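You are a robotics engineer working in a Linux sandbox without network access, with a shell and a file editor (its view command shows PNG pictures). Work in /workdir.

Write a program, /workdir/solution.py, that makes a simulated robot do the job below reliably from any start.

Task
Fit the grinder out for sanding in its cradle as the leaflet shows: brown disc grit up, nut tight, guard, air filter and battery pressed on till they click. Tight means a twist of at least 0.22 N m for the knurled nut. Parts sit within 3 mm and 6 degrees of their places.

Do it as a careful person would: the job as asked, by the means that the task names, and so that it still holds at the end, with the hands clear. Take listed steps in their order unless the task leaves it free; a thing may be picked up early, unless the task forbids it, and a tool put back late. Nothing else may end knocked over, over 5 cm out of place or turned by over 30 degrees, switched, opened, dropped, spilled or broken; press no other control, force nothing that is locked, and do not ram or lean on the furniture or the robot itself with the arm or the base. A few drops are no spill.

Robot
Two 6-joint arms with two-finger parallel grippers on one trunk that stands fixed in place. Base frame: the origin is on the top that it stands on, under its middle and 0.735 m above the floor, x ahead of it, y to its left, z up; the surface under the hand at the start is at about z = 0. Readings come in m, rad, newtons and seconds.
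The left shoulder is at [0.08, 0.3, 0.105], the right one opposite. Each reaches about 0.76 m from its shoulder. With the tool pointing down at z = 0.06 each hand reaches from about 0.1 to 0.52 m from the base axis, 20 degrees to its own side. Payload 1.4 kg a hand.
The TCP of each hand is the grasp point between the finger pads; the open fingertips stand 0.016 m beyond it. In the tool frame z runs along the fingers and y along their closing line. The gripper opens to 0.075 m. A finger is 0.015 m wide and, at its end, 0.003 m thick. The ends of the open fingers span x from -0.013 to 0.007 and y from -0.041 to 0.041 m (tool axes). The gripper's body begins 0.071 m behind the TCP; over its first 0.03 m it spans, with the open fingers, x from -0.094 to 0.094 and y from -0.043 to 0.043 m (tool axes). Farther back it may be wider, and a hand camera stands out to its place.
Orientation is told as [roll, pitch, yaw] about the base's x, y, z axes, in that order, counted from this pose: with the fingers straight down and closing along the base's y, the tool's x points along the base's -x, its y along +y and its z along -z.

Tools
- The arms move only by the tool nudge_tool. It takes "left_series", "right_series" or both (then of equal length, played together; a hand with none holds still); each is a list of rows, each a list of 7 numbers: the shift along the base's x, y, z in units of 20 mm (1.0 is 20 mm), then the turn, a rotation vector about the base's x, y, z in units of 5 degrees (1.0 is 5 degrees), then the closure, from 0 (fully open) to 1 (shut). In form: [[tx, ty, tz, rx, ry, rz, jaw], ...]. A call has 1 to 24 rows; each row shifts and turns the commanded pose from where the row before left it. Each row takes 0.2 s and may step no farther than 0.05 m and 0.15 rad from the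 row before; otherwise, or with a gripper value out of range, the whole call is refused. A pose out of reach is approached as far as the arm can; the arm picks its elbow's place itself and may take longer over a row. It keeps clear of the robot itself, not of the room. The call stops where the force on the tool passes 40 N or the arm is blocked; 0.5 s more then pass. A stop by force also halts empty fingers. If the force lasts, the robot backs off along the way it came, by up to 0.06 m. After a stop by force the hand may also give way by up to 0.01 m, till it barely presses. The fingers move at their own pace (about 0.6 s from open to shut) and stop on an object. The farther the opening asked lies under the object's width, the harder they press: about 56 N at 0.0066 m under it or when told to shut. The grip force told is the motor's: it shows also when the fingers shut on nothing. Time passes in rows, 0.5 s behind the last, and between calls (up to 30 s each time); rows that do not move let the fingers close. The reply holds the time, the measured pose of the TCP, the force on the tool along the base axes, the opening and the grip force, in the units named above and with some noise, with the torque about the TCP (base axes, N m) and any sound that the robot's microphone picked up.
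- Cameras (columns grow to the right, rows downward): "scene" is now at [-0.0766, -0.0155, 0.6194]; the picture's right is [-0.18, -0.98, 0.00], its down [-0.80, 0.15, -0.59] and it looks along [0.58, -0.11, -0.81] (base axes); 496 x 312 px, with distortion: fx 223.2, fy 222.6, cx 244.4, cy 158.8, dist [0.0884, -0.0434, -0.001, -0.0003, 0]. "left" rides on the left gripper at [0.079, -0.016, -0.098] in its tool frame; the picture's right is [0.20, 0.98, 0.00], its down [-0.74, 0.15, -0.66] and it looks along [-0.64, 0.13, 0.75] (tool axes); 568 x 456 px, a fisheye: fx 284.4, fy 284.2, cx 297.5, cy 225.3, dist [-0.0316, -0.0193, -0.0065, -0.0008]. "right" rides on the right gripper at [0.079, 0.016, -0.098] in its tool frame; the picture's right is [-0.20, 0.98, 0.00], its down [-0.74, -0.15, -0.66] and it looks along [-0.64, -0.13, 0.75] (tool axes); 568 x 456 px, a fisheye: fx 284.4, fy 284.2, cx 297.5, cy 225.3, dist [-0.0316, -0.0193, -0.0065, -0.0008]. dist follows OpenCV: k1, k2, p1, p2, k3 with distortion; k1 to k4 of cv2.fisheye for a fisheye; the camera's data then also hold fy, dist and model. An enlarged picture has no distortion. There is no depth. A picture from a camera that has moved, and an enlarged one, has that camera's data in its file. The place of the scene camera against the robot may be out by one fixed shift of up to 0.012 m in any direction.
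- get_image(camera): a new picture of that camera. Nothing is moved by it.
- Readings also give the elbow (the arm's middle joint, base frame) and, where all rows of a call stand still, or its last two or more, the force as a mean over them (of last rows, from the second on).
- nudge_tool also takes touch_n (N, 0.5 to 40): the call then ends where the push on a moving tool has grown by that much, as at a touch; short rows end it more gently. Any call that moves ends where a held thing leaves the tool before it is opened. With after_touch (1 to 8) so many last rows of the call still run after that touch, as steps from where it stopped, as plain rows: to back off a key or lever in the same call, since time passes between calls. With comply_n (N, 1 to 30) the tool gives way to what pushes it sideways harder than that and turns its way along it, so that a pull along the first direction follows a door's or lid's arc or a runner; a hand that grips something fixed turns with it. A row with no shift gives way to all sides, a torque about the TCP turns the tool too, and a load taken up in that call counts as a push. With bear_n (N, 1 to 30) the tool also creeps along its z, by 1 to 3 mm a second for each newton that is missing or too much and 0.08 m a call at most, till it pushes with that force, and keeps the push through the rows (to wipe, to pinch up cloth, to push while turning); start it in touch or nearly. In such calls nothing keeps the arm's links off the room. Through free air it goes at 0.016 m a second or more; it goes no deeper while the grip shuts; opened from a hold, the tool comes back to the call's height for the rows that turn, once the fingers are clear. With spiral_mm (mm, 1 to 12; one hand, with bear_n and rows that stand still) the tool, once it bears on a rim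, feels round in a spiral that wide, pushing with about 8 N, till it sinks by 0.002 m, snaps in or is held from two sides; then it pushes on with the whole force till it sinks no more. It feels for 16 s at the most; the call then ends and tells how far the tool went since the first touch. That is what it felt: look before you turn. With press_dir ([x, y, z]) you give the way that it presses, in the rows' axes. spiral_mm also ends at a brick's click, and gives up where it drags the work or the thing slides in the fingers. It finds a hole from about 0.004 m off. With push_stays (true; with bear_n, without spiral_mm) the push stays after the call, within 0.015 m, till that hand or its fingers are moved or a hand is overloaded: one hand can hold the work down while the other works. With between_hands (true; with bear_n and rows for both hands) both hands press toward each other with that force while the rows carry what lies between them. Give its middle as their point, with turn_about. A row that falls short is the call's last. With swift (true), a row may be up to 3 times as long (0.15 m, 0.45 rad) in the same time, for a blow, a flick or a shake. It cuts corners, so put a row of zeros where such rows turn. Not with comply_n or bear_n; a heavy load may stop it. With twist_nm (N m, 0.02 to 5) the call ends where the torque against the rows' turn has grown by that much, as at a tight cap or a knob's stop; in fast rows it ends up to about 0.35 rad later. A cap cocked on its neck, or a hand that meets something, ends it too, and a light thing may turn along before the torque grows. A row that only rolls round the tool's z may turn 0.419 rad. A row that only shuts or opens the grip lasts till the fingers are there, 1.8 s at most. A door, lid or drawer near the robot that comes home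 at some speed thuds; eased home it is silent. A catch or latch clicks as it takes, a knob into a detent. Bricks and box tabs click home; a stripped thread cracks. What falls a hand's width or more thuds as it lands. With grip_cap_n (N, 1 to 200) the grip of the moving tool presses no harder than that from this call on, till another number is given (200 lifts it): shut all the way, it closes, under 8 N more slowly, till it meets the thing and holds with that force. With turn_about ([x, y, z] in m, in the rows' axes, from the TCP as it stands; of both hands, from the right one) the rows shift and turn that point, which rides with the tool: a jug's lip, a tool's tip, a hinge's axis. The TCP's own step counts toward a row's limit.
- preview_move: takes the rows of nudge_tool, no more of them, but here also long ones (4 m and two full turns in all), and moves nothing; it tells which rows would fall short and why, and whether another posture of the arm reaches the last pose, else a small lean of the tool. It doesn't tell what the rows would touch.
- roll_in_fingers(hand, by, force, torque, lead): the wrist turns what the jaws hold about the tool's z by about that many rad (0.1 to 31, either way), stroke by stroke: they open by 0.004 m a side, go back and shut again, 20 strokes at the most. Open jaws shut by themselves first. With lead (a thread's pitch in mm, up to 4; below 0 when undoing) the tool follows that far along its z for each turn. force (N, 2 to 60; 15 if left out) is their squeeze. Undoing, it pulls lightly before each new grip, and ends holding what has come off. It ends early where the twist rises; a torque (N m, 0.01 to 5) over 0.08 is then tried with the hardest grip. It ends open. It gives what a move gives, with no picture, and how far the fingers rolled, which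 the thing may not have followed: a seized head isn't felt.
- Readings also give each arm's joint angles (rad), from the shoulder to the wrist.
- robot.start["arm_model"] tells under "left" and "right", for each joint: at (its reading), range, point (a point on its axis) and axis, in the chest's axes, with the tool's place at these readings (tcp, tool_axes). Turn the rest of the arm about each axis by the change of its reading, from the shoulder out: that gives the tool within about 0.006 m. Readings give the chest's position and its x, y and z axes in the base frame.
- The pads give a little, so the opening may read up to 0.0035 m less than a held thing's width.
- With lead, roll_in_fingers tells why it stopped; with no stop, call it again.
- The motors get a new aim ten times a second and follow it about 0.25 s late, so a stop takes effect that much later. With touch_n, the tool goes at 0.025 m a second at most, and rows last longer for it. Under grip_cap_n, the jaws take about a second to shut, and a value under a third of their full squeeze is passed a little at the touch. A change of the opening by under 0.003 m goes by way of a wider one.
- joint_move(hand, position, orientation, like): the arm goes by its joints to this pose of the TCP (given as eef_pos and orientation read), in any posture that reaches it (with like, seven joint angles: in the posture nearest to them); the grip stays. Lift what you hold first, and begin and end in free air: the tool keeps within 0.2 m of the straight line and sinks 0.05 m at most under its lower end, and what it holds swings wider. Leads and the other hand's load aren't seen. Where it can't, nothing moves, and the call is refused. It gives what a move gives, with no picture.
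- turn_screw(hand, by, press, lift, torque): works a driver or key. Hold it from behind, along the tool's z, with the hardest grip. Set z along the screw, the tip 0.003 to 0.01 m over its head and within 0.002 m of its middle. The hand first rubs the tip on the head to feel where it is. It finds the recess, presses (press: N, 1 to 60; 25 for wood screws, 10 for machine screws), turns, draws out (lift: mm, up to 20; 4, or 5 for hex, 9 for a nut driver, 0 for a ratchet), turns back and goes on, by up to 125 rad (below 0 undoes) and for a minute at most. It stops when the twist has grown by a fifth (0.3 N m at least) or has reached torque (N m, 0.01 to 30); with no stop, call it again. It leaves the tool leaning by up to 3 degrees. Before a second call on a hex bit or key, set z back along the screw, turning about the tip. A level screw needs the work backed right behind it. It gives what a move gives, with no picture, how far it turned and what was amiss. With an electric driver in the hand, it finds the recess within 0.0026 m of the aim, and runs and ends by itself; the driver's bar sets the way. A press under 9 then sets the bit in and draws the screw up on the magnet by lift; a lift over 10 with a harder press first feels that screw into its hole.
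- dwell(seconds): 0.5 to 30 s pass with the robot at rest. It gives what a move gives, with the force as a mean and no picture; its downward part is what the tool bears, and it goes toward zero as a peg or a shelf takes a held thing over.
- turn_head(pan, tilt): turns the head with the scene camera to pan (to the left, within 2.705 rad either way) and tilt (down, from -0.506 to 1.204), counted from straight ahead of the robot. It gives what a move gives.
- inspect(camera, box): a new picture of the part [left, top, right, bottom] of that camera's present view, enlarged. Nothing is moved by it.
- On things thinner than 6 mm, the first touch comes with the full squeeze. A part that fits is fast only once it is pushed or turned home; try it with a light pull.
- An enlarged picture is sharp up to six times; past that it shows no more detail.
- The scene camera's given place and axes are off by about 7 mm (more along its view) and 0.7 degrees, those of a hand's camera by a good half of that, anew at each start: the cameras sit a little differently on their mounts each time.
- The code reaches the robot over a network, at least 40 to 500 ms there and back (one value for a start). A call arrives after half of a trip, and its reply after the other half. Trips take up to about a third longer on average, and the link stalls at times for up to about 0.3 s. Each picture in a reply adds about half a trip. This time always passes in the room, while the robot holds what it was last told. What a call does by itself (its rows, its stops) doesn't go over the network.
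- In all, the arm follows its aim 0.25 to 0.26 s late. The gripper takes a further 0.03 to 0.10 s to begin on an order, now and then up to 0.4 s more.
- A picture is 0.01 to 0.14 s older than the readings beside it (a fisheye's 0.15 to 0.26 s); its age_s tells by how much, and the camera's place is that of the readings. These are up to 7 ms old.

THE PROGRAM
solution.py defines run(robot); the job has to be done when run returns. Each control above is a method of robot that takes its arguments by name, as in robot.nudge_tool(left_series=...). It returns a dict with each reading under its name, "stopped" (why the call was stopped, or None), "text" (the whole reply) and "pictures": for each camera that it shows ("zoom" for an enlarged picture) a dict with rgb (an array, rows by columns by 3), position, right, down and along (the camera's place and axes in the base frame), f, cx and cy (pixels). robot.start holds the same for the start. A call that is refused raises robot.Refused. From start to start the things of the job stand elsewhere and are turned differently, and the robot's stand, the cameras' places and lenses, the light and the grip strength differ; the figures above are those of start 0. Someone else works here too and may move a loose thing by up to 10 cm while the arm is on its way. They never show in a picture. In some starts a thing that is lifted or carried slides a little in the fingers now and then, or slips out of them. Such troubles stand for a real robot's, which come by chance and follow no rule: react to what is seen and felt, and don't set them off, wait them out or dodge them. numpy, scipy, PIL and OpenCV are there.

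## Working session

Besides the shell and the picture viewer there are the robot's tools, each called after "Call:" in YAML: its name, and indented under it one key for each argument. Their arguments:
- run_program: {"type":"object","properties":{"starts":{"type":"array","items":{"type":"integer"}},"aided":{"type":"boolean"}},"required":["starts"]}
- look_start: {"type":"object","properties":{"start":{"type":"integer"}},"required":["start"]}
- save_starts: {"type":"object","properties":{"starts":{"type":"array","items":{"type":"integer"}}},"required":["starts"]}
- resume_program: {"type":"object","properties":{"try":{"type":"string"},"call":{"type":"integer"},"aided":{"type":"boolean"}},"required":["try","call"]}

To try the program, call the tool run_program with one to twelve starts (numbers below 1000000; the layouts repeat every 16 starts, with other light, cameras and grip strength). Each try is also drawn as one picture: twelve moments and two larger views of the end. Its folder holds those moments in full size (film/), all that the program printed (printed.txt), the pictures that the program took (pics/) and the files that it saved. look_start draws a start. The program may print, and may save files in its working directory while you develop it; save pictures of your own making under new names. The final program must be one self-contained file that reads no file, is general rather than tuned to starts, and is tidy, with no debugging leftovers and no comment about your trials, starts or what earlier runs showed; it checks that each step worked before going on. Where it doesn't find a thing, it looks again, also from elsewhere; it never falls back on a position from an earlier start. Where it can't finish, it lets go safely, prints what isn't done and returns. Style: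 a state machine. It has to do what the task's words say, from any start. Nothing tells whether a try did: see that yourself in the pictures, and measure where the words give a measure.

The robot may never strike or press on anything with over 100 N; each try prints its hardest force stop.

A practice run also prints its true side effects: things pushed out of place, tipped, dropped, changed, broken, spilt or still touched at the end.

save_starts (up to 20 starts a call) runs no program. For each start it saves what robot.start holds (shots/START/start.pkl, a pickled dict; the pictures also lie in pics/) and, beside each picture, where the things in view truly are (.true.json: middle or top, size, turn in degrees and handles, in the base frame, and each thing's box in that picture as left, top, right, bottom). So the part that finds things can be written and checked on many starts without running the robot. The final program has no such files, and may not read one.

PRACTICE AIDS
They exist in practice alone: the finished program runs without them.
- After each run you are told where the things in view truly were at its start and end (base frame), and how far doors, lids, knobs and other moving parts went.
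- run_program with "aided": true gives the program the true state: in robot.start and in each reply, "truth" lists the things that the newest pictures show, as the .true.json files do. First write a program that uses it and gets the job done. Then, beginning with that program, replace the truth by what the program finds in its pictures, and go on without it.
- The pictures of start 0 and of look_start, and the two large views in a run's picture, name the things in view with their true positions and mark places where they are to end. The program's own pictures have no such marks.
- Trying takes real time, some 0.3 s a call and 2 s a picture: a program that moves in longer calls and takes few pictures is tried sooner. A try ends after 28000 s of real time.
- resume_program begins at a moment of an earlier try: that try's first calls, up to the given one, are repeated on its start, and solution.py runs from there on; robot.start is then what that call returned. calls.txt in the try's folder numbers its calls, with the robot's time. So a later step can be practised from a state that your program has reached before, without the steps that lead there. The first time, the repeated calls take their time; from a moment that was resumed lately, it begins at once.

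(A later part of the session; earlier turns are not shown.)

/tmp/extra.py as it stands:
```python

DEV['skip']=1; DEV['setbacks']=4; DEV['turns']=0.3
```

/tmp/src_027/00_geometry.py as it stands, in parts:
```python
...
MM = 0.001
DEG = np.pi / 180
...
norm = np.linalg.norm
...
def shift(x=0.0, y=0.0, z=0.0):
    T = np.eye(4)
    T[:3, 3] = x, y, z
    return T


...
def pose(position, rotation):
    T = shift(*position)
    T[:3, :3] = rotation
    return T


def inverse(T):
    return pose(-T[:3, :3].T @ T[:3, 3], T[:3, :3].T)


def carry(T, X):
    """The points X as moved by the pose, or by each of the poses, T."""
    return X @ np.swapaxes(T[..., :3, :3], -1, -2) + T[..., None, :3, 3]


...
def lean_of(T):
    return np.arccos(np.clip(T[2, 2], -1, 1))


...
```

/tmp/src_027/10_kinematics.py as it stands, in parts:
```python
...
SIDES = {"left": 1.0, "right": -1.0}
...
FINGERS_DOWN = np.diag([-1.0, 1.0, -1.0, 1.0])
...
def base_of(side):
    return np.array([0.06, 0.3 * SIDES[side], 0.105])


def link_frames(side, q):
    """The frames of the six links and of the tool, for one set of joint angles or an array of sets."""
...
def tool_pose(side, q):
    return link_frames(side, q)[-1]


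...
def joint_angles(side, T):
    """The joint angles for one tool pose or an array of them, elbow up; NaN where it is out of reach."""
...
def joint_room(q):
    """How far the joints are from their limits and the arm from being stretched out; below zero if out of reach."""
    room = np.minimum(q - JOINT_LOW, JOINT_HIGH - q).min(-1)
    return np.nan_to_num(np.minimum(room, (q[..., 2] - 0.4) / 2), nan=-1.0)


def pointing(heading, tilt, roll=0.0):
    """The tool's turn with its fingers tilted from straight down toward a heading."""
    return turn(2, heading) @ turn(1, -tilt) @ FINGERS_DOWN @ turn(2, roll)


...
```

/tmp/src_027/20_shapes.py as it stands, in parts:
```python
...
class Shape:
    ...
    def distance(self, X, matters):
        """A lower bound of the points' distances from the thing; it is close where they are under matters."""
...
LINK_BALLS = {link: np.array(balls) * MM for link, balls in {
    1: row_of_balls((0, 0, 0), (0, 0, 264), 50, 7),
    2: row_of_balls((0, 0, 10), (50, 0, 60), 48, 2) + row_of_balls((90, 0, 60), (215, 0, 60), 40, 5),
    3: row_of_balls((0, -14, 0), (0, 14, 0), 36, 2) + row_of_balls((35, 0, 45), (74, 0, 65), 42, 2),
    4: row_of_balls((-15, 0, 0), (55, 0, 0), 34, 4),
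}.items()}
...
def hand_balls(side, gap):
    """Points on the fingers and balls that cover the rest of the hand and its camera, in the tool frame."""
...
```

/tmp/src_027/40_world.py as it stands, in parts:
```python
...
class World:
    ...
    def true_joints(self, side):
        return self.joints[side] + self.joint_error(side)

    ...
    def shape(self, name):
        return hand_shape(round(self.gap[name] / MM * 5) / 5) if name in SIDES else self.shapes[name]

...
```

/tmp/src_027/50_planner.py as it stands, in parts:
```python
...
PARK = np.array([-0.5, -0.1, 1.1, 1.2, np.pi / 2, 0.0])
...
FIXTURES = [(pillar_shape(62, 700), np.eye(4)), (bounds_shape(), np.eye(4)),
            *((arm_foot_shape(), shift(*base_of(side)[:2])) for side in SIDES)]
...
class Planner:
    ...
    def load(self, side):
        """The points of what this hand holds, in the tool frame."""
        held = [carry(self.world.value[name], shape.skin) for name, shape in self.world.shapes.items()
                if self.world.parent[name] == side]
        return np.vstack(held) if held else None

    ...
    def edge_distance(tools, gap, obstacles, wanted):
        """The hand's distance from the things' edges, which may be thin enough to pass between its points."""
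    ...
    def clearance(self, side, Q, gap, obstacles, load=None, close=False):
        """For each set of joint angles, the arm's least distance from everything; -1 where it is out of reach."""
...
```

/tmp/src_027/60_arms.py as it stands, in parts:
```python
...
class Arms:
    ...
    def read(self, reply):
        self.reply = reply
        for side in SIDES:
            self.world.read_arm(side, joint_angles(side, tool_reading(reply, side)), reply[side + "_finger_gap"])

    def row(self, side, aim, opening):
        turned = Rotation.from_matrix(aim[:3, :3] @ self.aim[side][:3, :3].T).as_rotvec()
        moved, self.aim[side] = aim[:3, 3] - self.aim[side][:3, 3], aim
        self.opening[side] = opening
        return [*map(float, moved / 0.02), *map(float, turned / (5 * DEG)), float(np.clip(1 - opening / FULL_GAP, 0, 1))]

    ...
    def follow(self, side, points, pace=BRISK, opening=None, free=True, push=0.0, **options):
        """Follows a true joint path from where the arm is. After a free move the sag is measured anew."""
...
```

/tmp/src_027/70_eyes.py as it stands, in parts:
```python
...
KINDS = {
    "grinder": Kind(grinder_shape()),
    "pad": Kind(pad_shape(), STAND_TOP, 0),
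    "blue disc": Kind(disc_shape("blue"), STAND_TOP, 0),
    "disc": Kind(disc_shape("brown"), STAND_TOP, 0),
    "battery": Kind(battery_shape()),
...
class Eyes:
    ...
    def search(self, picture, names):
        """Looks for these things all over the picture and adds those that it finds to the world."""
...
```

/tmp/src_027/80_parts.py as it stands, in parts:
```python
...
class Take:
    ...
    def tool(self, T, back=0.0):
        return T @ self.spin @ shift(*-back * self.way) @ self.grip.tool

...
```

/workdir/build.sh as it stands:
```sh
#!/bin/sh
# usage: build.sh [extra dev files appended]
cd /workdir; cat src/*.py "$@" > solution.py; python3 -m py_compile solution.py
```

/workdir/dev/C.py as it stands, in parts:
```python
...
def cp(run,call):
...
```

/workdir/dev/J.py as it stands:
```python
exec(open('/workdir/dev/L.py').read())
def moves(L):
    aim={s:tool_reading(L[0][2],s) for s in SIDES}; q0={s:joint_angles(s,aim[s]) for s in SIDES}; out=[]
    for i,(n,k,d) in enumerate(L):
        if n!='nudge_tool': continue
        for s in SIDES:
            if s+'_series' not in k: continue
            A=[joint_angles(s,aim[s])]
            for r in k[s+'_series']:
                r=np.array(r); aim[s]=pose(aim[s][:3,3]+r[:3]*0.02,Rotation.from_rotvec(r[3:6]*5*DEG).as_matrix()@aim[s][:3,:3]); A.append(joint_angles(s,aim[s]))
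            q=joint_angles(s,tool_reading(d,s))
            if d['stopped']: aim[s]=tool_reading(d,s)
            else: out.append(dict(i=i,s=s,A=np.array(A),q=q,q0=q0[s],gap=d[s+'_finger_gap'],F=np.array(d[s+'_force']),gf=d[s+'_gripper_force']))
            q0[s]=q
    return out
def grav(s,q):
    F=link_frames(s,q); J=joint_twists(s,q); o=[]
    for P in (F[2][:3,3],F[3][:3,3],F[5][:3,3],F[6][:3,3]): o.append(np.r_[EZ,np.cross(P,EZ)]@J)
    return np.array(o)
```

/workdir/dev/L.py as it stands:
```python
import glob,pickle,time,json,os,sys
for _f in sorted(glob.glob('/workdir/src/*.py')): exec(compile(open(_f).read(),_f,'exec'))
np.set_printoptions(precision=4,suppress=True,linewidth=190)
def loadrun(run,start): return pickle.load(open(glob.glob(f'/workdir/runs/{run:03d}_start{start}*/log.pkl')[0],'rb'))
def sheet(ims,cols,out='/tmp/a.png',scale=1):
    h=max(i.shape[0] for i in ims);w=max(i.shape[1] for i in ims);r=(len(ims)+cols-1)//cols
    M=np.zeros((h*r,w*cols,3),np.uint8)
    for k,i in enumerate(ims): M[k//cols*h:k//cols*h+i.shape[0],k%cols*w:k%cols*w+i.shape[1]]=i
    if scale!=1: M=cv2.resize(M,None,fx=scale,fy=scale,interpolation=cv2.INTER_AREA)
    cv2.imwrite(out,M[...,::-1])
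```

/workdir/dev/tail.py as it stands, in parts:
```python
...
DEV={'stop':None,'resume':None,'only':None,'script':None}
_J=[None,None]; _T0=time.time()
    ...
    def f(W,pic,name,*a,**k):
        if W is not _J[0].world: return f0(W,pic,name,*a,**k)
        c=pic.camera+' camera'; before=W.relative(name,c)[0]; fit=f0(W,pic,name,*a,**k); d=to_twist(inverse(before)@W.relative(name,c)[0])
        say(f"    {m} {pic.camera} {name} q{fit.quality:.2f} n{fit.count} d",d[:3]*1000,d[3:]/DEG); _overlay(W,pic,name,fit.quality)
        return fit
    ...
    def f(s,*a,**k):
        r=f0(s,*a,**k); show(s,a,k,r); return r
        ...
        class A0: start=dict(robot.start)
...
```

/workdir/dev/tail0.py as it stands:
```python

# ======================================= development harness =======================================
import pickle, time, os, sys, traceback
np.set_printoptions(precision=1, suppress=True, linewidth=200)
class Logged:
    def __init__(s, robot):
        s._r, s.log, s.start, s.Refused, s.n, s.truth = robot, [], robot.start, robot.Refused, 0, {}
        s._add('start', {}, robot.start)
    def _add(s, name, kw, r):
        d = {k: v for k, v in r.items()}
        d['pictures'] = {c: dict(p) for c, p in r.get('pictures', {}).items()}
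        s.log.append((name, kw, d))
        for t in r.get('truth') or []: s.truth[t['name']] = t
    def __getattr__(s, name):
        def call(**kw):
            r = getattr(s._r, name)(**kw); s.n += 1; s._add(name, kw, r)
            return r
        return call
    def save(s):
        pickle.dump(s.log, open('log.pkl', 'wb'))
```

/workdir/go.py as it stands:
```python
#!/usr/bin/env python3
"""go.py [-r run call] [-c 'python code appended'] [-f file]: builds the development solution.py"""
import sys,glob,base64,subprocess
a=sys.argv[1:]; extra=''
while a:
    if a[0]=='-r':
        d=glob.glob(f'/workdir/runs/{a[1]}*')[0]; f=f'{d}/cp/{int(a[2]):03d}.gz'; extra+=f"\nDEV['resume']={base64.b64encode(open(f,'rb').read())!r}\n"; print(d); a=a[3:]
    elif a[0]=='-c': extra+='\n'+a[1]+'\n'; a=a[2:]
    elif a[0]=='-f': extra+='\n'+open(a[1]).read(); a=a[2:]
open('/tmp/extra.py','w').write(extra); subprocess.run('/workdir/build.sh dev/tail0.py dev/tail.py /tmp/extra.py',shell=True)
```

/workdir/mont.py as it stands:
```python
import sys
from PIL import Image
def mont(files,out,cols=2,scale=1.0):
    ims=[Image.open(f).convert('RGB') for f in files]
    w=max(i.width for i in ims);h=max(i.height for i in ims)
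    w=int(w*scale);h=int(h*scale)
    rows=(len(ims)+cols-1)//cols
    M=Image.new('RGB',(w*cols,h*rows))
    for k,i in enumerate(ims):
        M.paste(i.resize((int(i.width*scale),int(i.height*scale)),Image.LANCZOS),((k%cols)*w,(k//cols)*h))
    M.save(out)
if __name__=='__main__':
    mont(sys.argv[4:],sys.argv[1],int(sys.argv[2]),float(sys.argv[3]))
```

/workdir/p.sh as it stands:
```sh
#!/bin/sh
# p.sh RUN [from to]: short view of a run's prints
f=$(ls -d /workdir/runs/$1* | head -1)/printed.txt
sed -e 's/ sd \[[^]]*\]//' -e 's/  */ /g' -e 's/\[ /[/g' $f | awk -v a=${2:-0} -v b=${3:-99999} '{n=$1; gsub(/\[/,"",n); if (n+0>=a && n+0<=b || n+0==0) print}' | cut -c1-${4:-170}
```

```bash
cd /workdir; ./p.sh 028 0 70 220 | grep -v "observe"; cat /tmp/h.py
```

```text
[0 0s] == survey ['guard'] left TRUE [193. -317. 27.] z0 tilt 0 yaw -173.0 gap 75.0 F [0. 0.3 0.5]
[10 22s] == find ['guard'] left TRUE [193. -317. 27.] z0 tilt 0 yaw -173.0 gap 75.0 F [-0.1 0.2 -1.2]
[10 22s] == approach ['guard'] left TRUE [193. -317. 27.] z0 tilt 0 yaw -173.0 gap 75.0 F [-0.1 0.2 -1.2]
[13 39s] track left guard q0.79 n189 d [0. 0.2 -0.1] [0. 0.2 0. ]
[13 39s] == close_in ['guard'] left TRUE [193. -317. 27.] z0 tilt 0 yaw -173.0 gap 24.6 F [0. -0.6 1.8]
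[15 44s] track left guard q0.74 n199 d [2.2 13.1 3. ] [0.6 0.1 6.2]
[15 44s] SETBACK the guard has less room than it seemed
Setback: the guard has less room than it seemed.
[15 44s] == take_stock ['guard'] left TRUE [192. -331. 27.] z0 tilt 0 yaw -167.0 gap 24.6 F [-2.9 10.2 -1.7]
[18 50s] == find ['guard'] left TRUE [192. -331. 27.] z0 tilt 0 yaw -167.0 gap 29.4 F [-3.6 11.9 -4.3]
[18 50s] == approach ['guard'] left TRUE [192. -331. 27.] z0 tilt 0 yaw -167.0 gap 29.4 F [-3.6 11.9 -4.3]
[18 54s] SETBACK the guard cannot be gripped where it lies
Setback: the guard cannot be gripped where it lies.
[18 54s] == take_stock ['guard'] left TRUE [192. -331. 27.] z0 tilt 0 yaw -167.0 gap 29.4 F [-3.6 11.9 -4.3]
[18 54s] == find ['guard'] left TRUE [192. -331. 27.] z0 tilt 0 yaw -167.0 gap 29.4 F [-3.6 11.9 -4.3]
[21 65s] == approach ['guard'] left TRUE [192. -331. 27.] z0 tilt 0 yaw -167.0 gap 29.4 F [3.4 -0.2 4.8]
[24 77s] track right guard q0.79 n199 d [0.1 -0.1 0.1] [-0.1 0. -0.1]
[24 78s] == close_in ['guard'] right TRUE [192. -331. 27.] z0 tilt 0 yaw -167.0 gap 24.2 F [0.5 -2.8 1.7]
[25 79s] PLAY None ["right hand out of reach, approached as far as the arm can: row 6 (row 6: the arm would meet the robot's body; short by 0.003 m and 0.0 rad)"]
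[26 81s] track right guard q0.82 n190 d [-1.3 0. 1. ] [-0. 0.3 -0. ]
[27 82s] PLAY None ["right hand out of reach, approached as far as the arm can: row 5 (row 5: the arm would meet the robot's body; short by 0.005 m and 0.017 rad)"]
[27 82s] settle miss [4.6 -1.2 7.9]
[28 83s] PLAY None ["right hand out of reach, approached as far as the arm can: row 1 (row 1: the arm would meet the robot's body; short by 0.004 m and 0.017 rad)"]
[28 83s] settle miss [5.3 -0.5 7.8]
[29 84s] PLAY None ["right hand out of reach, approached as far as the arm can: row 1 (row 1: the arm would meet the robot's body; short by 0.005 m and 0.035 rad)"]
[29 84s] settle miss [5.3 -0.4 7.8]
[30 84s] PLAY None ["right hand out of reach, approached as far as the arm can: row 1 (row 1: the arm would meet the robot's body; short by 0.005 m and 0.0 rad)"]
[30 84s] take right direct 0.54 miss [-20.4 4.4 -27. ]
[30 84s] == grasp ['guard'] right TRUE [192. -331. 27.] z0 tilt 0 yaw -167.0 gap 24.2 F [-0.8 -1.3 2.6]
[31 85s] SETBACK the fingers missed the guard
Setback: the fingers missed the guard.
[31 85s] == take_stock ['guard'] right TRUE [192. -331. 27.] z0 tilt 0 yaw -167.0 gap 0.0 F [1.5 0.1 3.1]
[34 91s] == find ['guard'] right TRUE [192. -331. 27.] z0 tilt 0 yaw -167.0 gap 6.3 F [-0.9 -3.7 -3.4]
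[35 92s] renewed {'hand': 'right', 'position': [0.1445, -0.3326, 0.1092], 'like': [0.115, -0.941, 0.0, 2.402, 1.452, 2.056, 1.141], 'orientation': [0.021, -0.533, -1.089]} head pan, tilt: [0.002, 0.951] [0.1442, -0.3328,
[39 99s] == approach ['guard'] right TRUE [192. -331. 27.] z0 tilt 0 yaw -167.0 gap 6.3 F [-1.7 3.2 -6.5]
[42 109s] track right guard q0.81 n198 d [0. -0.1 0.1] [-0. 0. -0.1]
[42 109s] == close_in ['guard'] right TRUE [192. -331. 27.] z0 tilt 0 yaw -167.0 gap 24.0 F [0.6 -3. 2.6]
[43 110s] PLAY None ["right hand out of reach, approached as far as the arm can: row 5 (row 5: the arm would meet the robot's body; short by 0.004 m and 0.017 rad)"]
[44 111s] track right guard q0.82 n195 d [-0. 0.5 0.3] [-0. 0.1 -0.2]
[45 112s] PLAY None ["right hand out of reach, approached as far as the arm can: row 2 (row 2: the arm would meet the robot's body; short by 0.007 m and 0.035 rad)"]
[45 112s] settle miss [1.9 -0.7 8.7]
[46 113s] PLAY None ["right hand out of reach, approached as far as the arm can: row 1 (row 1: the arm would meet the robot's body; short by 0.003 m and 0.017 rad)"]
[46 113s] settle miss [2. -0.6 8.7]
[47 113s] PLAY None ["right hand out of reach, approached as far as the arm can: row 1 (row 1: the arm would meet the robot's body; short by 0.004 m and 0.017 rad)"]
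[47 113s] settle miss [2. -0.6 8.6]
[48 114s] PLAY None ["right hand out of reach, approached as far as the arm can: row 1 (row 1: the arm would meet the robot's body; short by 0.005 m and 0.0 rad)"]
[48 114s] take right direct 0.55 miss [-19.6 1.4 -28.5]
[48 115s] == grasp ['guard'] right TRUE [192. -331. 27.] z0 tilt 0 yaw -167.0 gap 24.0 F [1.1 3.6 2.4]
[49 115s] SETBACK the fingers missed the guard
Setback: the fingers missed the guard.
[49 115s] == take_stock ['guard'] right TRUE [192. -331. 27.] z0 tilt 0 yaw -167.0 gap 0.0 F [1.2 3.9 2.2]
[52 121s] == find ['guard'] right TRUE [192. -331. 27.] z0 tilt 0 yaw -167.0 gap 6.1 F [-1.6 -2.8 -4.4]
[53 122s] renewed {'hand': 'right', 'position': [0.1427, -0.333, 0.1111], 'like': [0.049, -0.953, 0.0, 2.395, 1.438, 2.014, 1.047], 'orientation': [0.021, -0.511, -1.063]} head pan, tilt: [0.002, 0.951] [0.1426, -0.3329,
[57 129s] == approach ['guard'] right TRUE [192. -331. 27.] z0 tilt 0 yaw -167.0 gap 6.1 F [-2.2 3.3 -6.2]
[60 138s] track right guard q0.81 n200 d [0. -0.1 0.1] [-0. 0. -0.1]
[60 138s] == close_in ['guard'] right TRUE [192. -331. 27.] z0 tilt 0 yaw -167.0 gap 24.2 F [2.1 -1.2 3.2]
[62 141s] track right guard q0.82 n193 d [-0.2 0.1 0.3] [-0. 0.1 -0.1]
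[63 142s] PLAY None ["right hand out of reach, approached as far as the arm can: row 5 (row 5: the arm would meet the robot's body; short by 0.006 m and 0.017 rad)"]
[63 142s] settle miss [0. 2.4 6.8]
[64 143s] PLAY None ["right hand out of reach, approached as far as the arm can: row 4 (row 4: the arm would meet the robot's body; short by 0.007 m and 0.017 rad)"]
[64 143s] settle miss [0.7 4.4 6.6]
[65 145s] settle miss [1.8 1.4 7.1]
[66 148s] take right direct 0.55 miss [-17.1 2.2 -28. ]
[66 148s] == grasp ['guard'] right TRUE [192. -331. 27.] z0 tilt 0 yaw -167.0 gap 24.2 F [-0.9 -0.4 0.8]
[67 148s] SETBACK the fingers missed the guard
Setback: the fingers missed the guard.
[67 148s] == give_up ['guard'] right TRUE [192. -331. 27.] z0 tilt 0 yaw -167.0 gap 0.1 F [-1.6 -1.1 1.6]
[67 148s] GIVE UP guard
[68 149s] renewed {'hand': 'right', 'position': [0.1544, -0.3489, 0.0792], 'like': [-0.188, -0.986, 0.0, 2.541, 1.22, 1.939, 0.808], 'orientation': [0.032, -0.513, -1.075]} head pan, tilt: [0.002, 0.951] [0.1541, -0.3489
Not done: guard, steel flange, backing pad, brown disc, knurled nut, air filter, battery.
exec(open('/workdir/dev/J.py').read())
M=moves(loadrun(int(sys.argv[1]),int(sys.argv[2])))
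f=lambda v:' '.join('%4.0f'%x for x in v*1000)
for m in M:
    if int(sys.argv[3])<=m['i']<=int(sys.argv[4]):
        A=m['A']; print('%3d %s n%2d  dA %s | last3 %s | dq %s | e %s'%(m['i'],m['s'][0],len(A)-1,f(A[-1]-A[0]),f(A[-1]-A[max(-4,-len(A))]),f(m['q']-m['q0']),f(A[-1]-m['q'])))
```

View /workdir/runs/028_start1/film.png

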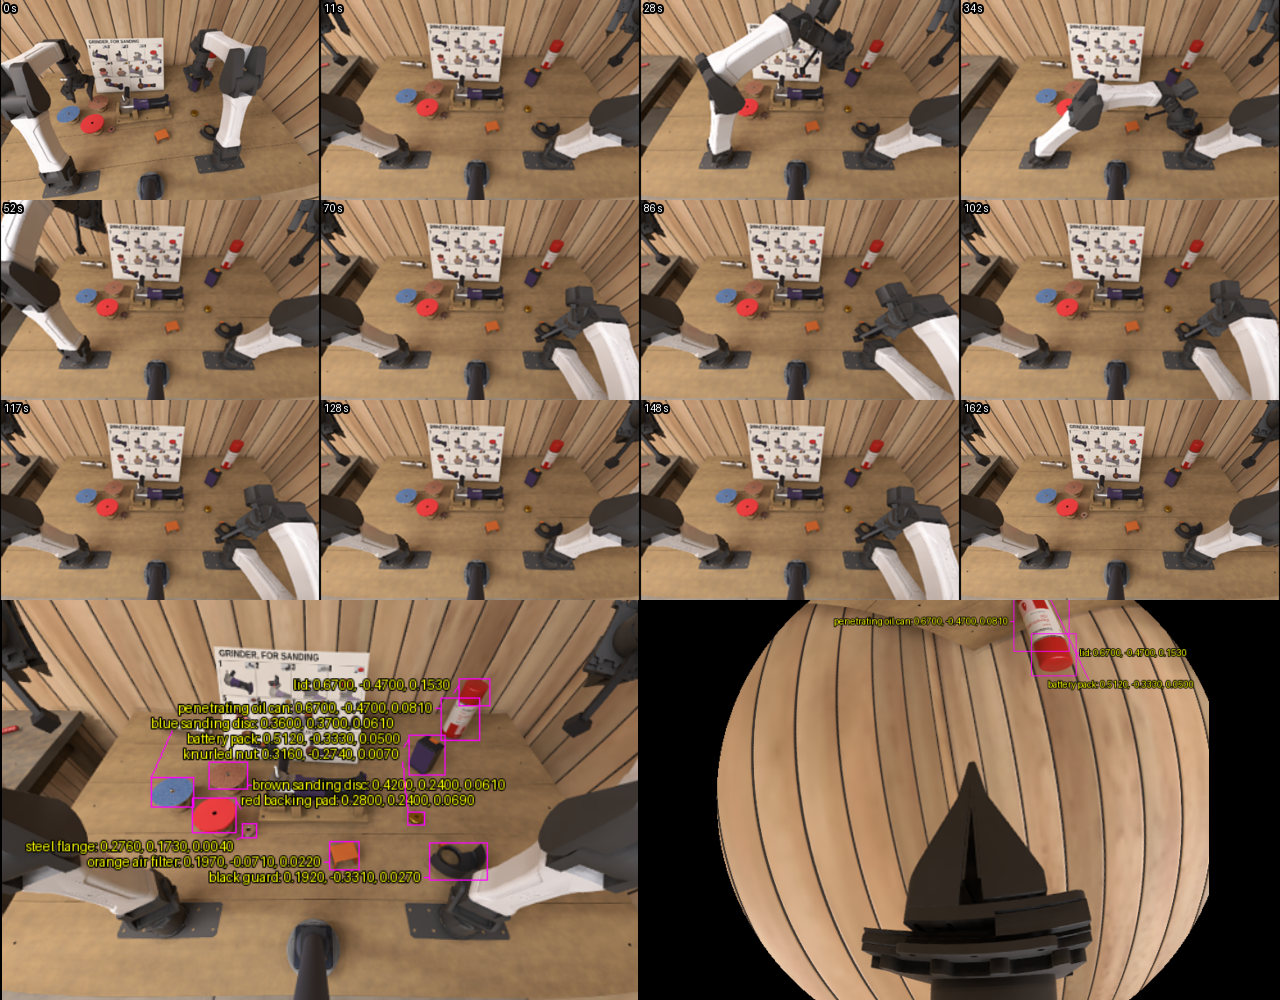

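```bash
cd /workdir; cat /tmp/f.py; python3 /tmp/f.py 28 1 guard; python3 /tmp/h.py 28 1 10 20; ls runs/028_start1/ov | head -20; python3 mont.py /tmp/m.png 2 1 runs/028_start1/ov/013.jpg runs/028_start1/ov/015.jpg; cat runs/028_start1/calls.txt | sed -n 10,18p | cut -c1-200
```

```text
exec(open('/workdir/dev/L.py').read())
L=loadrun(int(sys.argv[1]),int(sys.argv[2])); last={}
for i,(n,k,d) in enumerate(L):
    for t in d.get('truth') or []:
        if any(w in t['name'] for w in sys.argv[3].split(',')):
            v=(tuple(t['centre']),t.get('tilt'),t['yaw'])
            if last.get(t['name'])!=v: print(i,n,t['name'],v)
            last[t['name']]=v
0 start black guard ((0.193, -0.317, 0.027), 0, -173.0)
14 nudge_tool black guard ((0.192, -0.331, 0.027), 0, -167.0)
 11 l n24  dA 1447  608 -270 -318 -540 -525 | last3  180   72  -34  -40  -64  -66 | dq 1441  585 -266 -306 -509 -513 | e    1   17  -15  -29  -20  -17
 12 l n13  dA  303  317  253 -154  -33 -134 | last3    4   68   92  -30   14  -10 | dq  297  311  224 -162  -70 -143 | e    8   23   14  -21   17   -8
 14 l n 6  dA   38   45  -90  -60    1   58 | last3   16   20  -25  -25    1   13 | dq   37   38  -61  -56    6   35 | e    9   29  -15  -25   12   15
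 16 l n 1  dA    0    0    0    0    0    0 | last3    0    0    0    0    0    0 | dq    0   -1    2   -6    1    1 | e    9   30  -17  -19   12   14
 17 l n24  dA   -0   14 -178  200    5    4 | last3   -0    3  -23   20   -0   -0 | dq    1   10 -156  148   -2   11 | e    8   34  -39   33   18    6
 18 l n 2  dA   -0    1   -8    7   -0   -0 | last3   -0    1   -8    7   -0   -0 | dq    0    2   -9    7    2    2 | e    8   33  -38   33   16    4
 19 l n24  dA -1194 -713  222  226  359  428 | last3 -176  -85   32   34   55   61 | dq -1183 -657  164  238  361  419 | e   -3  -23   20   21   15   13
 20 l n11  dA -586 -282  105  113  184  202 | last3 -117  -56   21   23   37   40 | dq -583 -294  116  111  179  202 | e   -6  -11   10   23   19   13
000.jpg
010.jpg
013.jpg
015.jpg
021.jpg
024.jpg
026.jpg
039.jpg
042.jpg
044.jpg
057.jpg
060.jpg
062.jpg
10 11.5 s inspect
11 27.5 s nudge_tool
12 30.7 s nudge_tool
13 30.8 s get_image
14 33.5 s nudge_tool
15 33.5 s inspect
16 35.8 s nudge_tool
17 41.2 s nudge_tool
18 42.2 s nudge_tool
```

View /tmp/m.png

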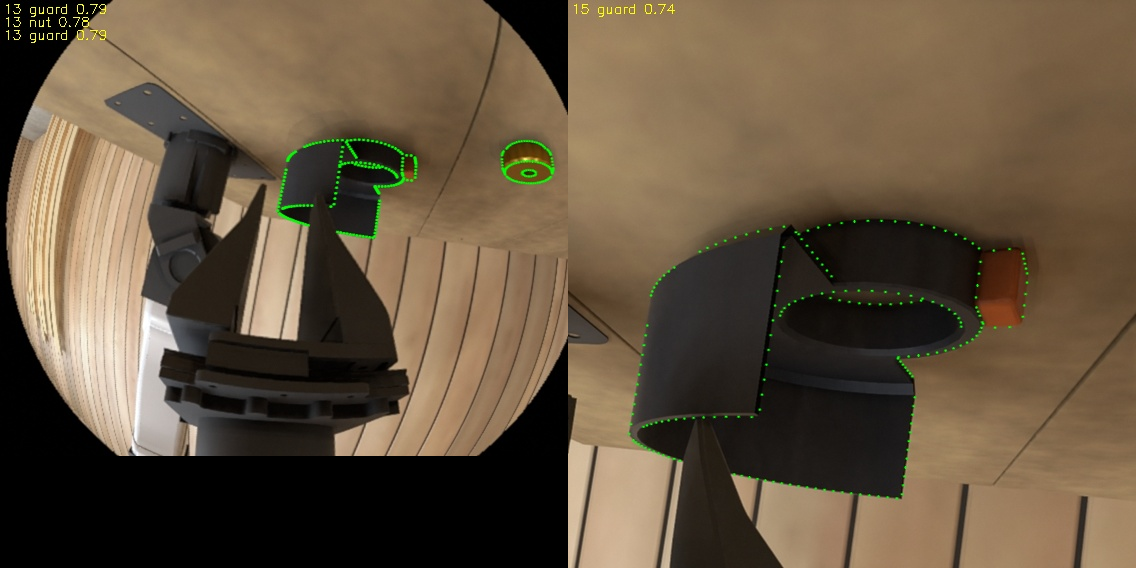

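```bash
cd /workdir; cat dev/C.py; cat > /tmp/a.py <<'E'
exec(open('/workdir/dev/C.py').read())
J=cp('028',13); W=J.world; G=W.pose('guard'); tk=J.take
print('tilt',lean_of(tk.tool(G)@FINGERS_DOWN)/DEG,'q',W.true_joints('left'))
np.set_printoptions(precision=1,suppress=True)
def rep(T,s):
    X=carry(T,hand_balls('left',24)[:,:3]); r=hand_balls('left',24)[:,3]
    d=KINDS['guard'].shape.distance(carry(inverse(G),X),1.0)-r
    print(s,(inverse(G)@T)[:3,3]*1000,'least',d.min()*1000, hand_balls('left',24)[d.argmin()]*1000, 'edge',J.planner.edge_distance(T[None],0.024,[(KINDS['guard'].shape,G)],np.array([True]))*1000)
rep(W.pose('left'),'at 13')
for b in (0.055,0.04,0.028,0.015,0): rep(tk.tool(G,b),b)
J2=cp('028',15); rep(J2.world.pose('left'),'at 15'); print(tk.score,tk.ease,tk.grip.tool[:3,3]*1000, tk.way)
G2=J2.world.pose('guard'); print((inverse(G2)@J2.world.pose('left'))[:3,3]*1000)
print(G[:3,3],G2[:3,3])
E
python3 /tmp/a.py
```

```text
exec(open('/workdir/dev/D.py').read())
import gzip
class _FakeRobot:
    start=dict({s+k:v for s in SIDES for k,v in(('_eef_pos',[.4,0.3*SIDES[s],.1]),('_orientation',[0,0,0]),('_finger_gap',0.07),('_force',[0,0,0]))},text='')
def cp(run,call):
    f=glob.glob(f'/workdir/runs/{run}*/cp/{call:03d}.gz')[0]; d=pickle.load(gzip.open(f))
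    J=Job(_FakeRobot()); W=J.world; W.__dict__.update(d['world'])
    W.shapes={n:KINDS[n].shape if n in KINDS else cradle_shape() if n=='cradle' else leaflet_shape(d['leaf']) if n=='leaflet' else stand_shape() for n in d['shapes']}
    if d.get('gr'): g=Shape(); g.samples,g.solids=d['gr']; W.shapes['grinder']=g.finish()
    J.arms.__dict__.update(d['arms']); J.eyes.unseen=d['unseen']; J.eyes.lens={c:Picture(c,p) for c,p in d['lens'].items()}
    J.__dict__.update(d['job']); J.truth=d['truth']
    if d['take']: J.take=Take(**dict(d['take'],grip=Grip(**d['take']['grip'])))
    return J
tilt 45.969252378316064 q [ 1.2306  0.7962  1.0542  0.7415  1.0234 -0.6644]
at 13 [ 12.1 -79.5  65.3] least 3.773790525194505 [-5.8 15.1 16.   0. ] edge [2.8]
0.055 [ 18.5 -71.6  85.3] least 17.022012315346334 [ 5.2 12.  16.   0. ] edge [8.9]
0.04 [ 24.8 -62.8  74.9] least 6.602136758461386 [ 5.2 12.  16.   0. ] edge [5.4]
0.028 [ 29.9 -55.9  66.5] least 5.17325252553158 [ 5.5 12.  11.   0. ] edge [4.7]
0.015 [ 35.4 -48.3  57.5] least 4.5391391668749765 [ 6.2 12.  -3.   0. ] edge [4.1]
0 [ 41.7 -39.6  47.1] least 5.773850008774853 [  7.3  12.  -25.    0. ] edge [3.3]
at 15 [ 28.2 -56.8  68.8] least 4.846784575115483 [ 5.5 12.  11.   0. ] edge [5.2]
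0.3434717132787097 0.4641030154896309 [ 41.7 -39.6  47.1] [ 0.4  0.6 -0.7]
[ 18.4 -70.1  68.8]
[ 0.2 -0.3  0. ] [ 0.2 -0.3  0. ]
```

```bash
cd /workdir; cat > /tmp/probe.py <<'E'
def _probe(J,state):
    R=_J[1]._r; rnd=np.random.default_rng(1); out=[]
    for side in SIDES: J.arms.follow(side, [np.r_[J.world.joints[side][0], PARK[1:]], PARK])
    side='right'; q0=joint_angles(side,shift(0.36,-0.2,0.12)@pointing(0,15*DEG))
    J.arms.follow(side,[q0]); A0=J.arms.aim[side]; q0=joint_angles(side,A0)
    while len(out)<420:
        if len(out)%3: p=(rnd.uniform(0.06,0.22),rnd.uniform(-0.45,-0.15),rnd.uniform(0.01,0.16))
        else: p=(rnd.uniform(0.02,0.2),rnd.uniform(-0.2,0.15),rnd.uniform(0.01,0.2))
        T=shift(*p)@pointing(rnd.uniform(0,360)*DEG,rnd.uniform(-30,50)*DEG) if rnd.random()<0.85 else shift(*p)@pointing(rnd.uniform(0,360)*DEG,rnd.uniform(45,90)*DEG,rnd.choice([-90,90])*DEG)
        q=joint_angles(side,T)
        if joint_room(q)<0.07: continue
        c=J.planner.clearance(side,q[None],0.05,FIXTURES)[0]
        if c>0.024 and rnd.random()<0.8 or c<-0.03: continue
        s=np.r_[np.linspace(0,0.6,8)[1:],np.linspace(0.6,1,18)[1:]]; Q=q0+s[:,None]*(q-q0); Ts=tool_pose(side,Q)
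        gap=rnd.choice([0.0,0.024,0.05,0.075]); J.arms.aim[side]=A0
        rows=[J.arms.row(side,a,gap) for a in Ts]
        try: txt=R.preview_move(right_series=rows)['text']
        except Exception as e: txt='ERR'+str(e)
        out.append((Q,gap,txt))
        if len(out)<6: print(txt)
    pickle.dump(out,open('probe.pkl','wb'))
DEV['script']=_probe
E
./go.py -f /tmp/probe.py
```

```text
(no output)
```

Call:
run_program:
  starts: [1]
  aided: true

```text
start 1: the program ran to its end; ended at 46 s after 423 calls; force stops 0; side effects: none; picture: runs/029_start1/film.png
truly, at the start (base frame, m): steel flange middle [0.276, 0.173, 0.004], turned 78.0 degrees; red backing pad middle [0.28, 0.24, 0.069], turned -90.0 degrees; brown sanding disc middle [0.42, 0.24, 0.061], turned -90.0 degrees; black guard middle [0.193, -0.317, 0.027], turned -173.0 degrees; knurled nut middle [0.316, -0.274, 0.007], turned 83.0 degrees; orange air filter middle [0.197, -0.071, 0.022], turned 14.0 degrees; battery pack middle [0.512, -0.333, 0.05], turned 126.0 degrees; blue sanding disc middle [0.36, 0.37, 0.061], turned -90.0 degrees; cordless grinder middle [0.411, -0.006, 0.096], turned -90.0 degrees; torch middle [0.67, 0.44, 0.022], turned -102.0 degrees; leaflet middle [0.631, 0.068, 0.133], turned -94.0 degrees; lid middle [0.67, -0.47, 0.153], turned -80.0 degrees; penetrating oil can middle [0.67, -0.47, 0.081], turned -80.0 degrees
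truly, at the end (base frame, m): steel flange middle [0.276, 0.173, 0.004], turned 78.0 degrees; red backing pad middle [0.28, 0.24, 0.069], turned -90.0 degrees; brown sanding disc middle [0.42, 0.24, 0.061], turned -90.0 degrees; black guard middle [0.193, -0.317, 0.027], turned -173.0 degrees; knurled nut middle [0.316, -0.274, 0.007], turned 83.0 degrees; orange air filter middle [0.197, -0.071, 0.022], turned 14.0 degrees; battery pack middle [0.512, -0.333, 0.05], turned 126.0 degrees; cordless grinder middle [0.411, -0.006, 0.096], turned -90.0 degrees; blue sanding disc middle [0.36, 0.37, 0.061], turned -90.0 degrees; leaflet middle [0.631, 0.068, 0.133], turned -94.0 degrees; penetrating oil can middle [0.67, -0.47, 0.081], turned -80.0 degrees; lid middle [0.67, -0.47, 0.153], turned -80.0 degrees
every row is in reach
right hand would fall short: row 23, 24 (row 23: the arm would meet the robot's body; short by 0.004 m and 0.0 rad; no clear posture reaches the last pose from here; it does with the tool turned by [-0.244, 0.052, -0.052] rad about the base axes)
every row is in reach
every row is in reach
right hand would fall short: row 24 (row 24: the arm would meet the robot's body; short by 0.005 m and 0.035 rad; no clear posture reaches the last pose from here)
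```

```bash
cd /workdir; cat > /tmp/b.py <<'E'
exec(open('/workdir/dev/C.py').read())
import re,collections
P=pickle.load(open('/workdir/runs/029_start1/probe.pkl','rb'))
print(collections.Counter(re.sub(r'[\d.\-]+','',t.split('(')[1].split(';')[0]) if '(' in t else t for _,_,t in P))
np.set_printoptions(precision=0,suppress=True)
side='right'
def feats(q,gap):
    F=link_frames(side,q); hb=hand_balls(side,round(gap/MM)); X=carry(F[6],hb[:,:3]); r=hb[:,3]
    o={}
    o['pillar']=(norm(X[:,:2],axis=1)-r).min()
    b=base_of(side); 
    d=np.hypot(norm(X[:,:2]-b[:2],axis=1),np.maximum(X[:,2]-0.07,0))-r; o['base']=d.min(); o['bk']=hb[d.argmin()]
    for l in(1,2):
        own=np.c_[carry(F[l],LINK_BALLS[l][:,:3]),LINK_BALLS[l][:,3]]
        d=(norm(X[:,None]-own[:,:3],axis=2)-r[:,None]-own[:,3]); o[l]=d.min(); i,j=np.unravel_index(d.argmin(),d.shape); o['k%d'%l]=(hb[i],j)
    return o
J=cp('028',13)
rows=[]
for Q,gap,t in P:
    m=re.search(r'\(row (\d+): the arm would meet.*?short by ([\d.]+) m and ([\d.]+)',t)
    if m:
        k=int(m[1])-1; f=feats(Q[k],gap); T=tool_pose(side,Q[k]); c=J.planner.clearance(side,Q[k][None],gap,FIXTURES)[0]
        rows.append((c,f"c{c*1000:4.0f} sh{float(m[2])*1000:3.0f} {m[3]:5s} gap{gap*1000:3.0f} tcp{T[:3,3]*1000} pil{f['pillar']*1000:4.0f} base{f['base']*1000:4.0f} {f['bk']*1000} l1 {f[1]*1000:4.0f} {f['k1'][0]*1000} {f['k1'][1]} l2 {f[2]*1000:3.0f}"))
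print(len(rows))
for c,s in sorted(rows)[::-1][::3]: print(s)
E
python3 /tmp/b.py
```

```text
Counter({'every row is in reach': 240, "row : the arm would meet the robot's body": 180})
180
c  25 sh  5 0.07  gap 50 tcp[ 101. -445.   52.] pil 404 base 106 [  8. -45. -48.   0.] l1   32 [  9. -48. -70.   0.] 0 l2  72
c  25 sh  5 0.017 gap  0 tcp[  78. -390.  120.] pil 298 base  96 [ 5.  4. 11.  0.] l1   14 [  7.  12. -25.   0.] 0 l2  73
c  24 sh  5 0.035 gap 50 tcp[  98. -411.   78.] pil 375 base  88 [ -5. -30.   5.   0.] l1   10 [-21. -41. -37.   0.] 0 l2  81
c  12 sh  8 0.087 gap 24 tcp[ 101. -433.   32.] pil 402 base 120 [  8. -32. -48.   0.] l1   46 [  87.   17. -108.   24.] 1 l2  73
c  10 sh  6 0.035 gap 24 tcp[ 102. -417.   44.] pil 336 base  91 [  87.   17. -108.   24.] l1   -2 [  87.   17. -108.   24.] 1 l2  75
c   8 sh  6 0.052 gap 50 tcp[  64. -385.   98.] pil 311 base  71 [  5. -29.  11.   0.] l1   -6 [  7. -37. -25.   0.] 0 l2  68
c   4 sh  6 0.052 gap 75 tcp[ 146. -359.   47.] pil 340 base  64 [  5. -41.  16.   0.] l1    2 [  8. -58. -48.   0.] 0 l2  69
c   2 sh  6 0.0   gap 75 tcp[ 148. -382.   66.] pil 339 base  90 [  7.  49. -25.   0.] l1  -10 [  87.   17. -108.   24.] 1 l2  73
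c   1 sh  4 0.035 gap 50 tcp[  88. -442.   18.] pil 421 base 115 [  5. -28.  16.   0.] l1   52 [  87.   17. -108.   24.] 1 l2  73
c  -1 sh  5 0.017 gap  0 tcp[ 165. -374.   38.] pil 365 base  86 [  0.  30. -85.  19.] l1    5 [  0.  30. -85.  19.] 0 l2  84
c  -3 sh  6 0.017 gap  0 tcp[ 195. -340.  102.] pil 328 base  85 [  87.   17. -108.   24.] l1  -15 [  87.   17. -108.   24.] 1 l2  76
c  -5 sh  3 0.017 gap 75 tcp[ 173. -405.   37.] pil 314 base  67 [  87.   17. -108.   24.] l1  -17 [  87.   17. -108.   24.] 0 l2  79
c  -6 sh  6 0.017 gap 24 tcp[ 194. -397.   26.] pil 339 base  68 [  87.   17. -108.   24.] l1  -18 [  87.   17. -108.   24.] 0 l2  80
c  -8 sh 10 0.052 gap  0 tcp[  83. -420.   19.] pil 351 base  81 [  87.   17. -108.   24.] l1  -20 [  87.   17. -108.   24.] 1 l2  75
c -10 sh  6 0.017 gap 50 tcp[ 178. -365.   65.] pil 318 base  93 [  87.   17. -108.   24.] l1  -22 [  87.   17. -108.   24.] 1 l2  73
c -12 sh  5 0.0   gap 24 tcp[ 62. -69.  15.] pil  49 base 190 [  0. -30. -85.  19.] l1  119 [  0. -30. -85.  19.] 0 l2  79
c -13 sh 14 0.07  gap  0 tcp[ 178. -297.    3.] pil 332 base  65 [  87.   17. -108.   24.] l1  -17 [  87.   17. -108.   24.] 0 l2  79
c -15 sh  6 0.017 gap 50 tcp[ 142. -351.   87.] pil 306 base  84 [ 5. 25. 16.  0.] l1  -27 [  87.   17. -108.   24.] 2 l2  66
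c -16 sh  5 0.035 gap 24 tcp[  96. -167.  154.] pil 156 base  86 [  87.   17. -108.   24.] l1  -19 [  87.   17. -108.   24.] 1 l2  74
c -20 sh  6 0.017 gap  0 tcp[ 145. -412.  131.] pil 326 base  89 [  0.  30. -85.  19.] l1  -10 [  87.   17. -108.   24.] 2 l2  53
c -23 sh 17 0.017 gap 75 tcp[ 196. -342.   97.] pil 310 base  80 [  87.   17. -108.   24.] l1  -27 [  87.   17. -108.   24.] 1 l2  75
c -27 sh  5 0.035 gap 24 tcp[ 152. -368.  104.] pil 293 base  97 [-22.  18.  -3.   0.] l1   16 [-40.  24. -25.   0.] 0 l2  69
c -30 sh  6 0.035 gap  0 tcp[ 141. -394.   36.] pil 283 base  59 [  87.   17. -108.   24.] l1   -9 [  87.   17. -108.   24.] 0 l2  79
c -33 sh  5 0.035 gap 75 tcp[ 127. -365.   78.] pil 262 base  69 [  7. -45. -13.   0.] l1   -6 [  8. -38. -37.   0.] 0 l2  72
c -37 sh  4 0.052 gap 75 tcp[ 104. -159.   63.] pil  77 base  99 [  8.  58. -48.   0.] l1   19 [  87.   17. -108.   24.] 1 l2  70
c -38 sh  8 0.122 gap 75 tcp[  83. -157.   69.] pil  64 base 103 [  8.  53. -37.   0.] l1   17 [  87.   17. -108.   24.] 2 l2  68
c -41 sh  5 0.035 gap 24 tcp[ 139. -367.   26.] pil 355 base  83 [  5. -15.  16.   0.] l1   43 [  8. -28. -37.   0.] 0 l2  76
c -42 sh  8 0.14  gap 75 tcp[ 110. -193.   81.] pil 117 base  71 [  8.  53. -37.   0.] l1  -11 [  8.  58. -48.   0.] 0 l2  67
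c -47 sh  7 0.07  gap 75 tcp[ 176. -357.   22.] pil 332 base  71 [-26. -58. -48.   0.] l1   -3 [-37. -60. -70.   0.] 0 l2  87
c -49 sh  5 0.017 gap 50 tcp[ 194. -339.   38.] pil 235 base  50 [  87.   17. -108.   24.] l1  -11 [  38.    8. -118.   13.] 0 l2  84
c -52 sh  4 0.017 gap  0 tcp[ 165. -307.   76.] pil 202 base  79 [  0. -30. -85.  19.] l1  -10 [  0. -30. -85.  19.] 0 l2  78
c -54 sh  6 0.017 gap 75 tcp[ 136. -298.   80.] pil 240 base  56 [  5. -41.  16.   0.] l1   -8 [  7. -38. -13.   0.] 0 l2  66
c -60 sh  6 0.017 gap 75 tcp[ 238. -352.  117.] pil 319 base  87 [  87.   17. -108.   24.] l1  -10 [  87.   17. -108.   24.] 1 l2  69
c -61 sh  5 0.017 gap  0 tcp[ 138. -227.  107.] pil 162 base 106 [-6. -3. 16.  0.] l1   26 [  0. -30. -85.  19.] 1 l2  67
c -65 sh  8 0.017 gap 24 tcp[  76. -162.   63.] pil 133 base 117 [  8. -28. -37.   0.] l1   39 [  0. -30. -85.  19.] 0 l2  72
c -71 sh  3 0.017 gap  0 tcp[ 163. -324.   96.] pil 289 base 101 [6. 5. 5. 0.] l1    6 [  87.   17. -108.   24.] 2 l2  67
c -73 sh 12 0.052 gap 75 tcp[ 153. -233.  115.] pil 221 base  91 [  87.   17. -108.   24.] l1  -23 [  87.   17. -108.   24.] 2 l2  72
c -76 sh  3 0.017 gap 50 tcp[ 168. -281.   69.] pil 193 base  77 [  8. -41. -37.   0.] l1   -4 [  9. -47. -60.   0.] 0 l2  77
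c -79 sh  3 0.035 gap 75 tcp[ 177. -240.   80.] pil 248 base  74 [-51. -53. -37.   0.] l1   -3 [-32. -59. -60.   0.] 0 l2  63
c -82 sh  4 0.0   gap 24 tcp[ 140. -236.   74.] pil 196 base  78 [  8. -28. -37.   0.] l1   -7 [  0. -30. -85.  19.] 0 l2  77
c -83 sh  5 0.017 gap 50 tcp[ 210. -295.   25.] pil 214 base  71 [  87.   17. -108.   24.] l1    6 [  0. -30. -85.  19.] 0 l2  88
c -85 sh  7 0.017 gap 75 tcp[  69. -145.   54.] pil 115 base 100 [  8. -58. -48.   0.] l1   26 [  9. -60. -70.   0.] 0 l2  69
c -86 sh  8 0.052 gap  0 tcp[ 158. -192.   89.] pil 184 base  86 [  87.   17. -108.   24.] l1  -20 [  87.   17. -108.   24.] 1 l2  75
c -90 sh  4 0.017 gap 75 tcp[ 156. -258.   99.] pil 167 base  74 [  6. -43.  -3.   0.] l1   -8 [  7. -49. -25.   0.] 0 l2  75
c -90 sh  5 0.017 gap 75 tcp[ 203. -279.   29.] pil 282 base  80 [  87.   17. -108.   24.] l1  -18 [  87.   17. -108.   24.] 1 l2  76
c -92 sh  5 0.017 gap  0 tcp[ 194. -264.   79.] pil 278 base  90 [  87.   17. -108.   24.] l1  -19 [  87.   17. -108.   24.] 1 l2  74
c -94 sh  5 0.035 gap 75 tcp[ 185. -189.   91.] pil 209 base  73 [  87.   17. -108.   24.] l1  -15 [  87.   17. -108.   24.] 0 l2  80
c -97 sh  7 0.035 gap 24 tcp[ 168. -344.   58.] pil 288 base  89 [  8.  32. -48.   0.] l1   10 [  0.  30. -85.  19.] 0 l2  67
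c -98 sh  5 0.017 gap 24 tcp[ 125. -169.   57.] pil  99 base 100 [-60. -32. -48.   0.] l1   15 [-78. -30. -85.  19.] 0 l2  82
c-100 sh  5 0.07  gap 50 tcp[ 223. -305.   60.] pil 257 base  81 [-83.  48. -70.   0.] l1    5 [-78.  30. -85.  19.] 0 l2  72
c-101 sh  4 0.035 gap 24 tcp[ 164. -256.   58.] pil 195 base  89 [  8.  28. -37.   0.] l1   10 [  0.  30. -85.  19.] 0 l2  72
c-102 sh  5 0.017 gap 50 tcp[ 126. -194.   71.] pil 112 base  92 [-16. -37. -25.   0.] l1   12 [-26. -45. -48.   0.] 0 l2  78
c-103 sh  9 0.035 gap 75 tcp[ 205. -251.   74.] pil 260 base  86 [  87.   17. -108.   24.] l1  -21 [  87.   17. -108.   24.] 1 l2  75
c-106 sh  5 0.017 gap 50 tcp[ 195. -171.   42.] pil 198 base  55 [  87.   17. -108.   24.] l1   -5 [  87.   17. -108.   24.] 0 l2  87
c-107 sh  5 0.017 gap 24 tcp[ 161. -227.   57.] pil 140 base  88 [  0. -30. -85.  19.] l1    3 [  0. -30. -85.  19.] 0 l2  84
c-111 sh  4 0.017 gap 75 tcp[ 160. -240.   71.] pil 141 base  72 [  7. -49. -25.   0.] l1   -6 [  8. -58. -48.   0.] 0 l2  81
c-113 sh  5 0.035 gap 75 tcp[ 196. -168.   62.] pil 203 base  65 [  87.   17. -108.   24.] l1  -11 [  87.   17. -108.   24.] 0 l2  86
c-118 sh  7 0.017 gap 75 tcp[ 107. -232.   38.] pil 195 base  64 [  5. -41.  16.   0.] l1  -13 [  87.   17. -108.   24.] 1 l2  73
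c-120 sh  3 0.017 gap 50 tcp[ 141. -226.   30.] pil 221 base  93 [ 5. 28. 16.  0.] l1   28 [  87.   17. -108.   24.] 1 l2  74
c-124 sh  7 0.07  gap 75 tcp[  89. -152.   37.] pil 161 base  86 [-83. -60. -70.   0.] l1    8 [-83. -60. -70.   0.] 0 l2  60
```

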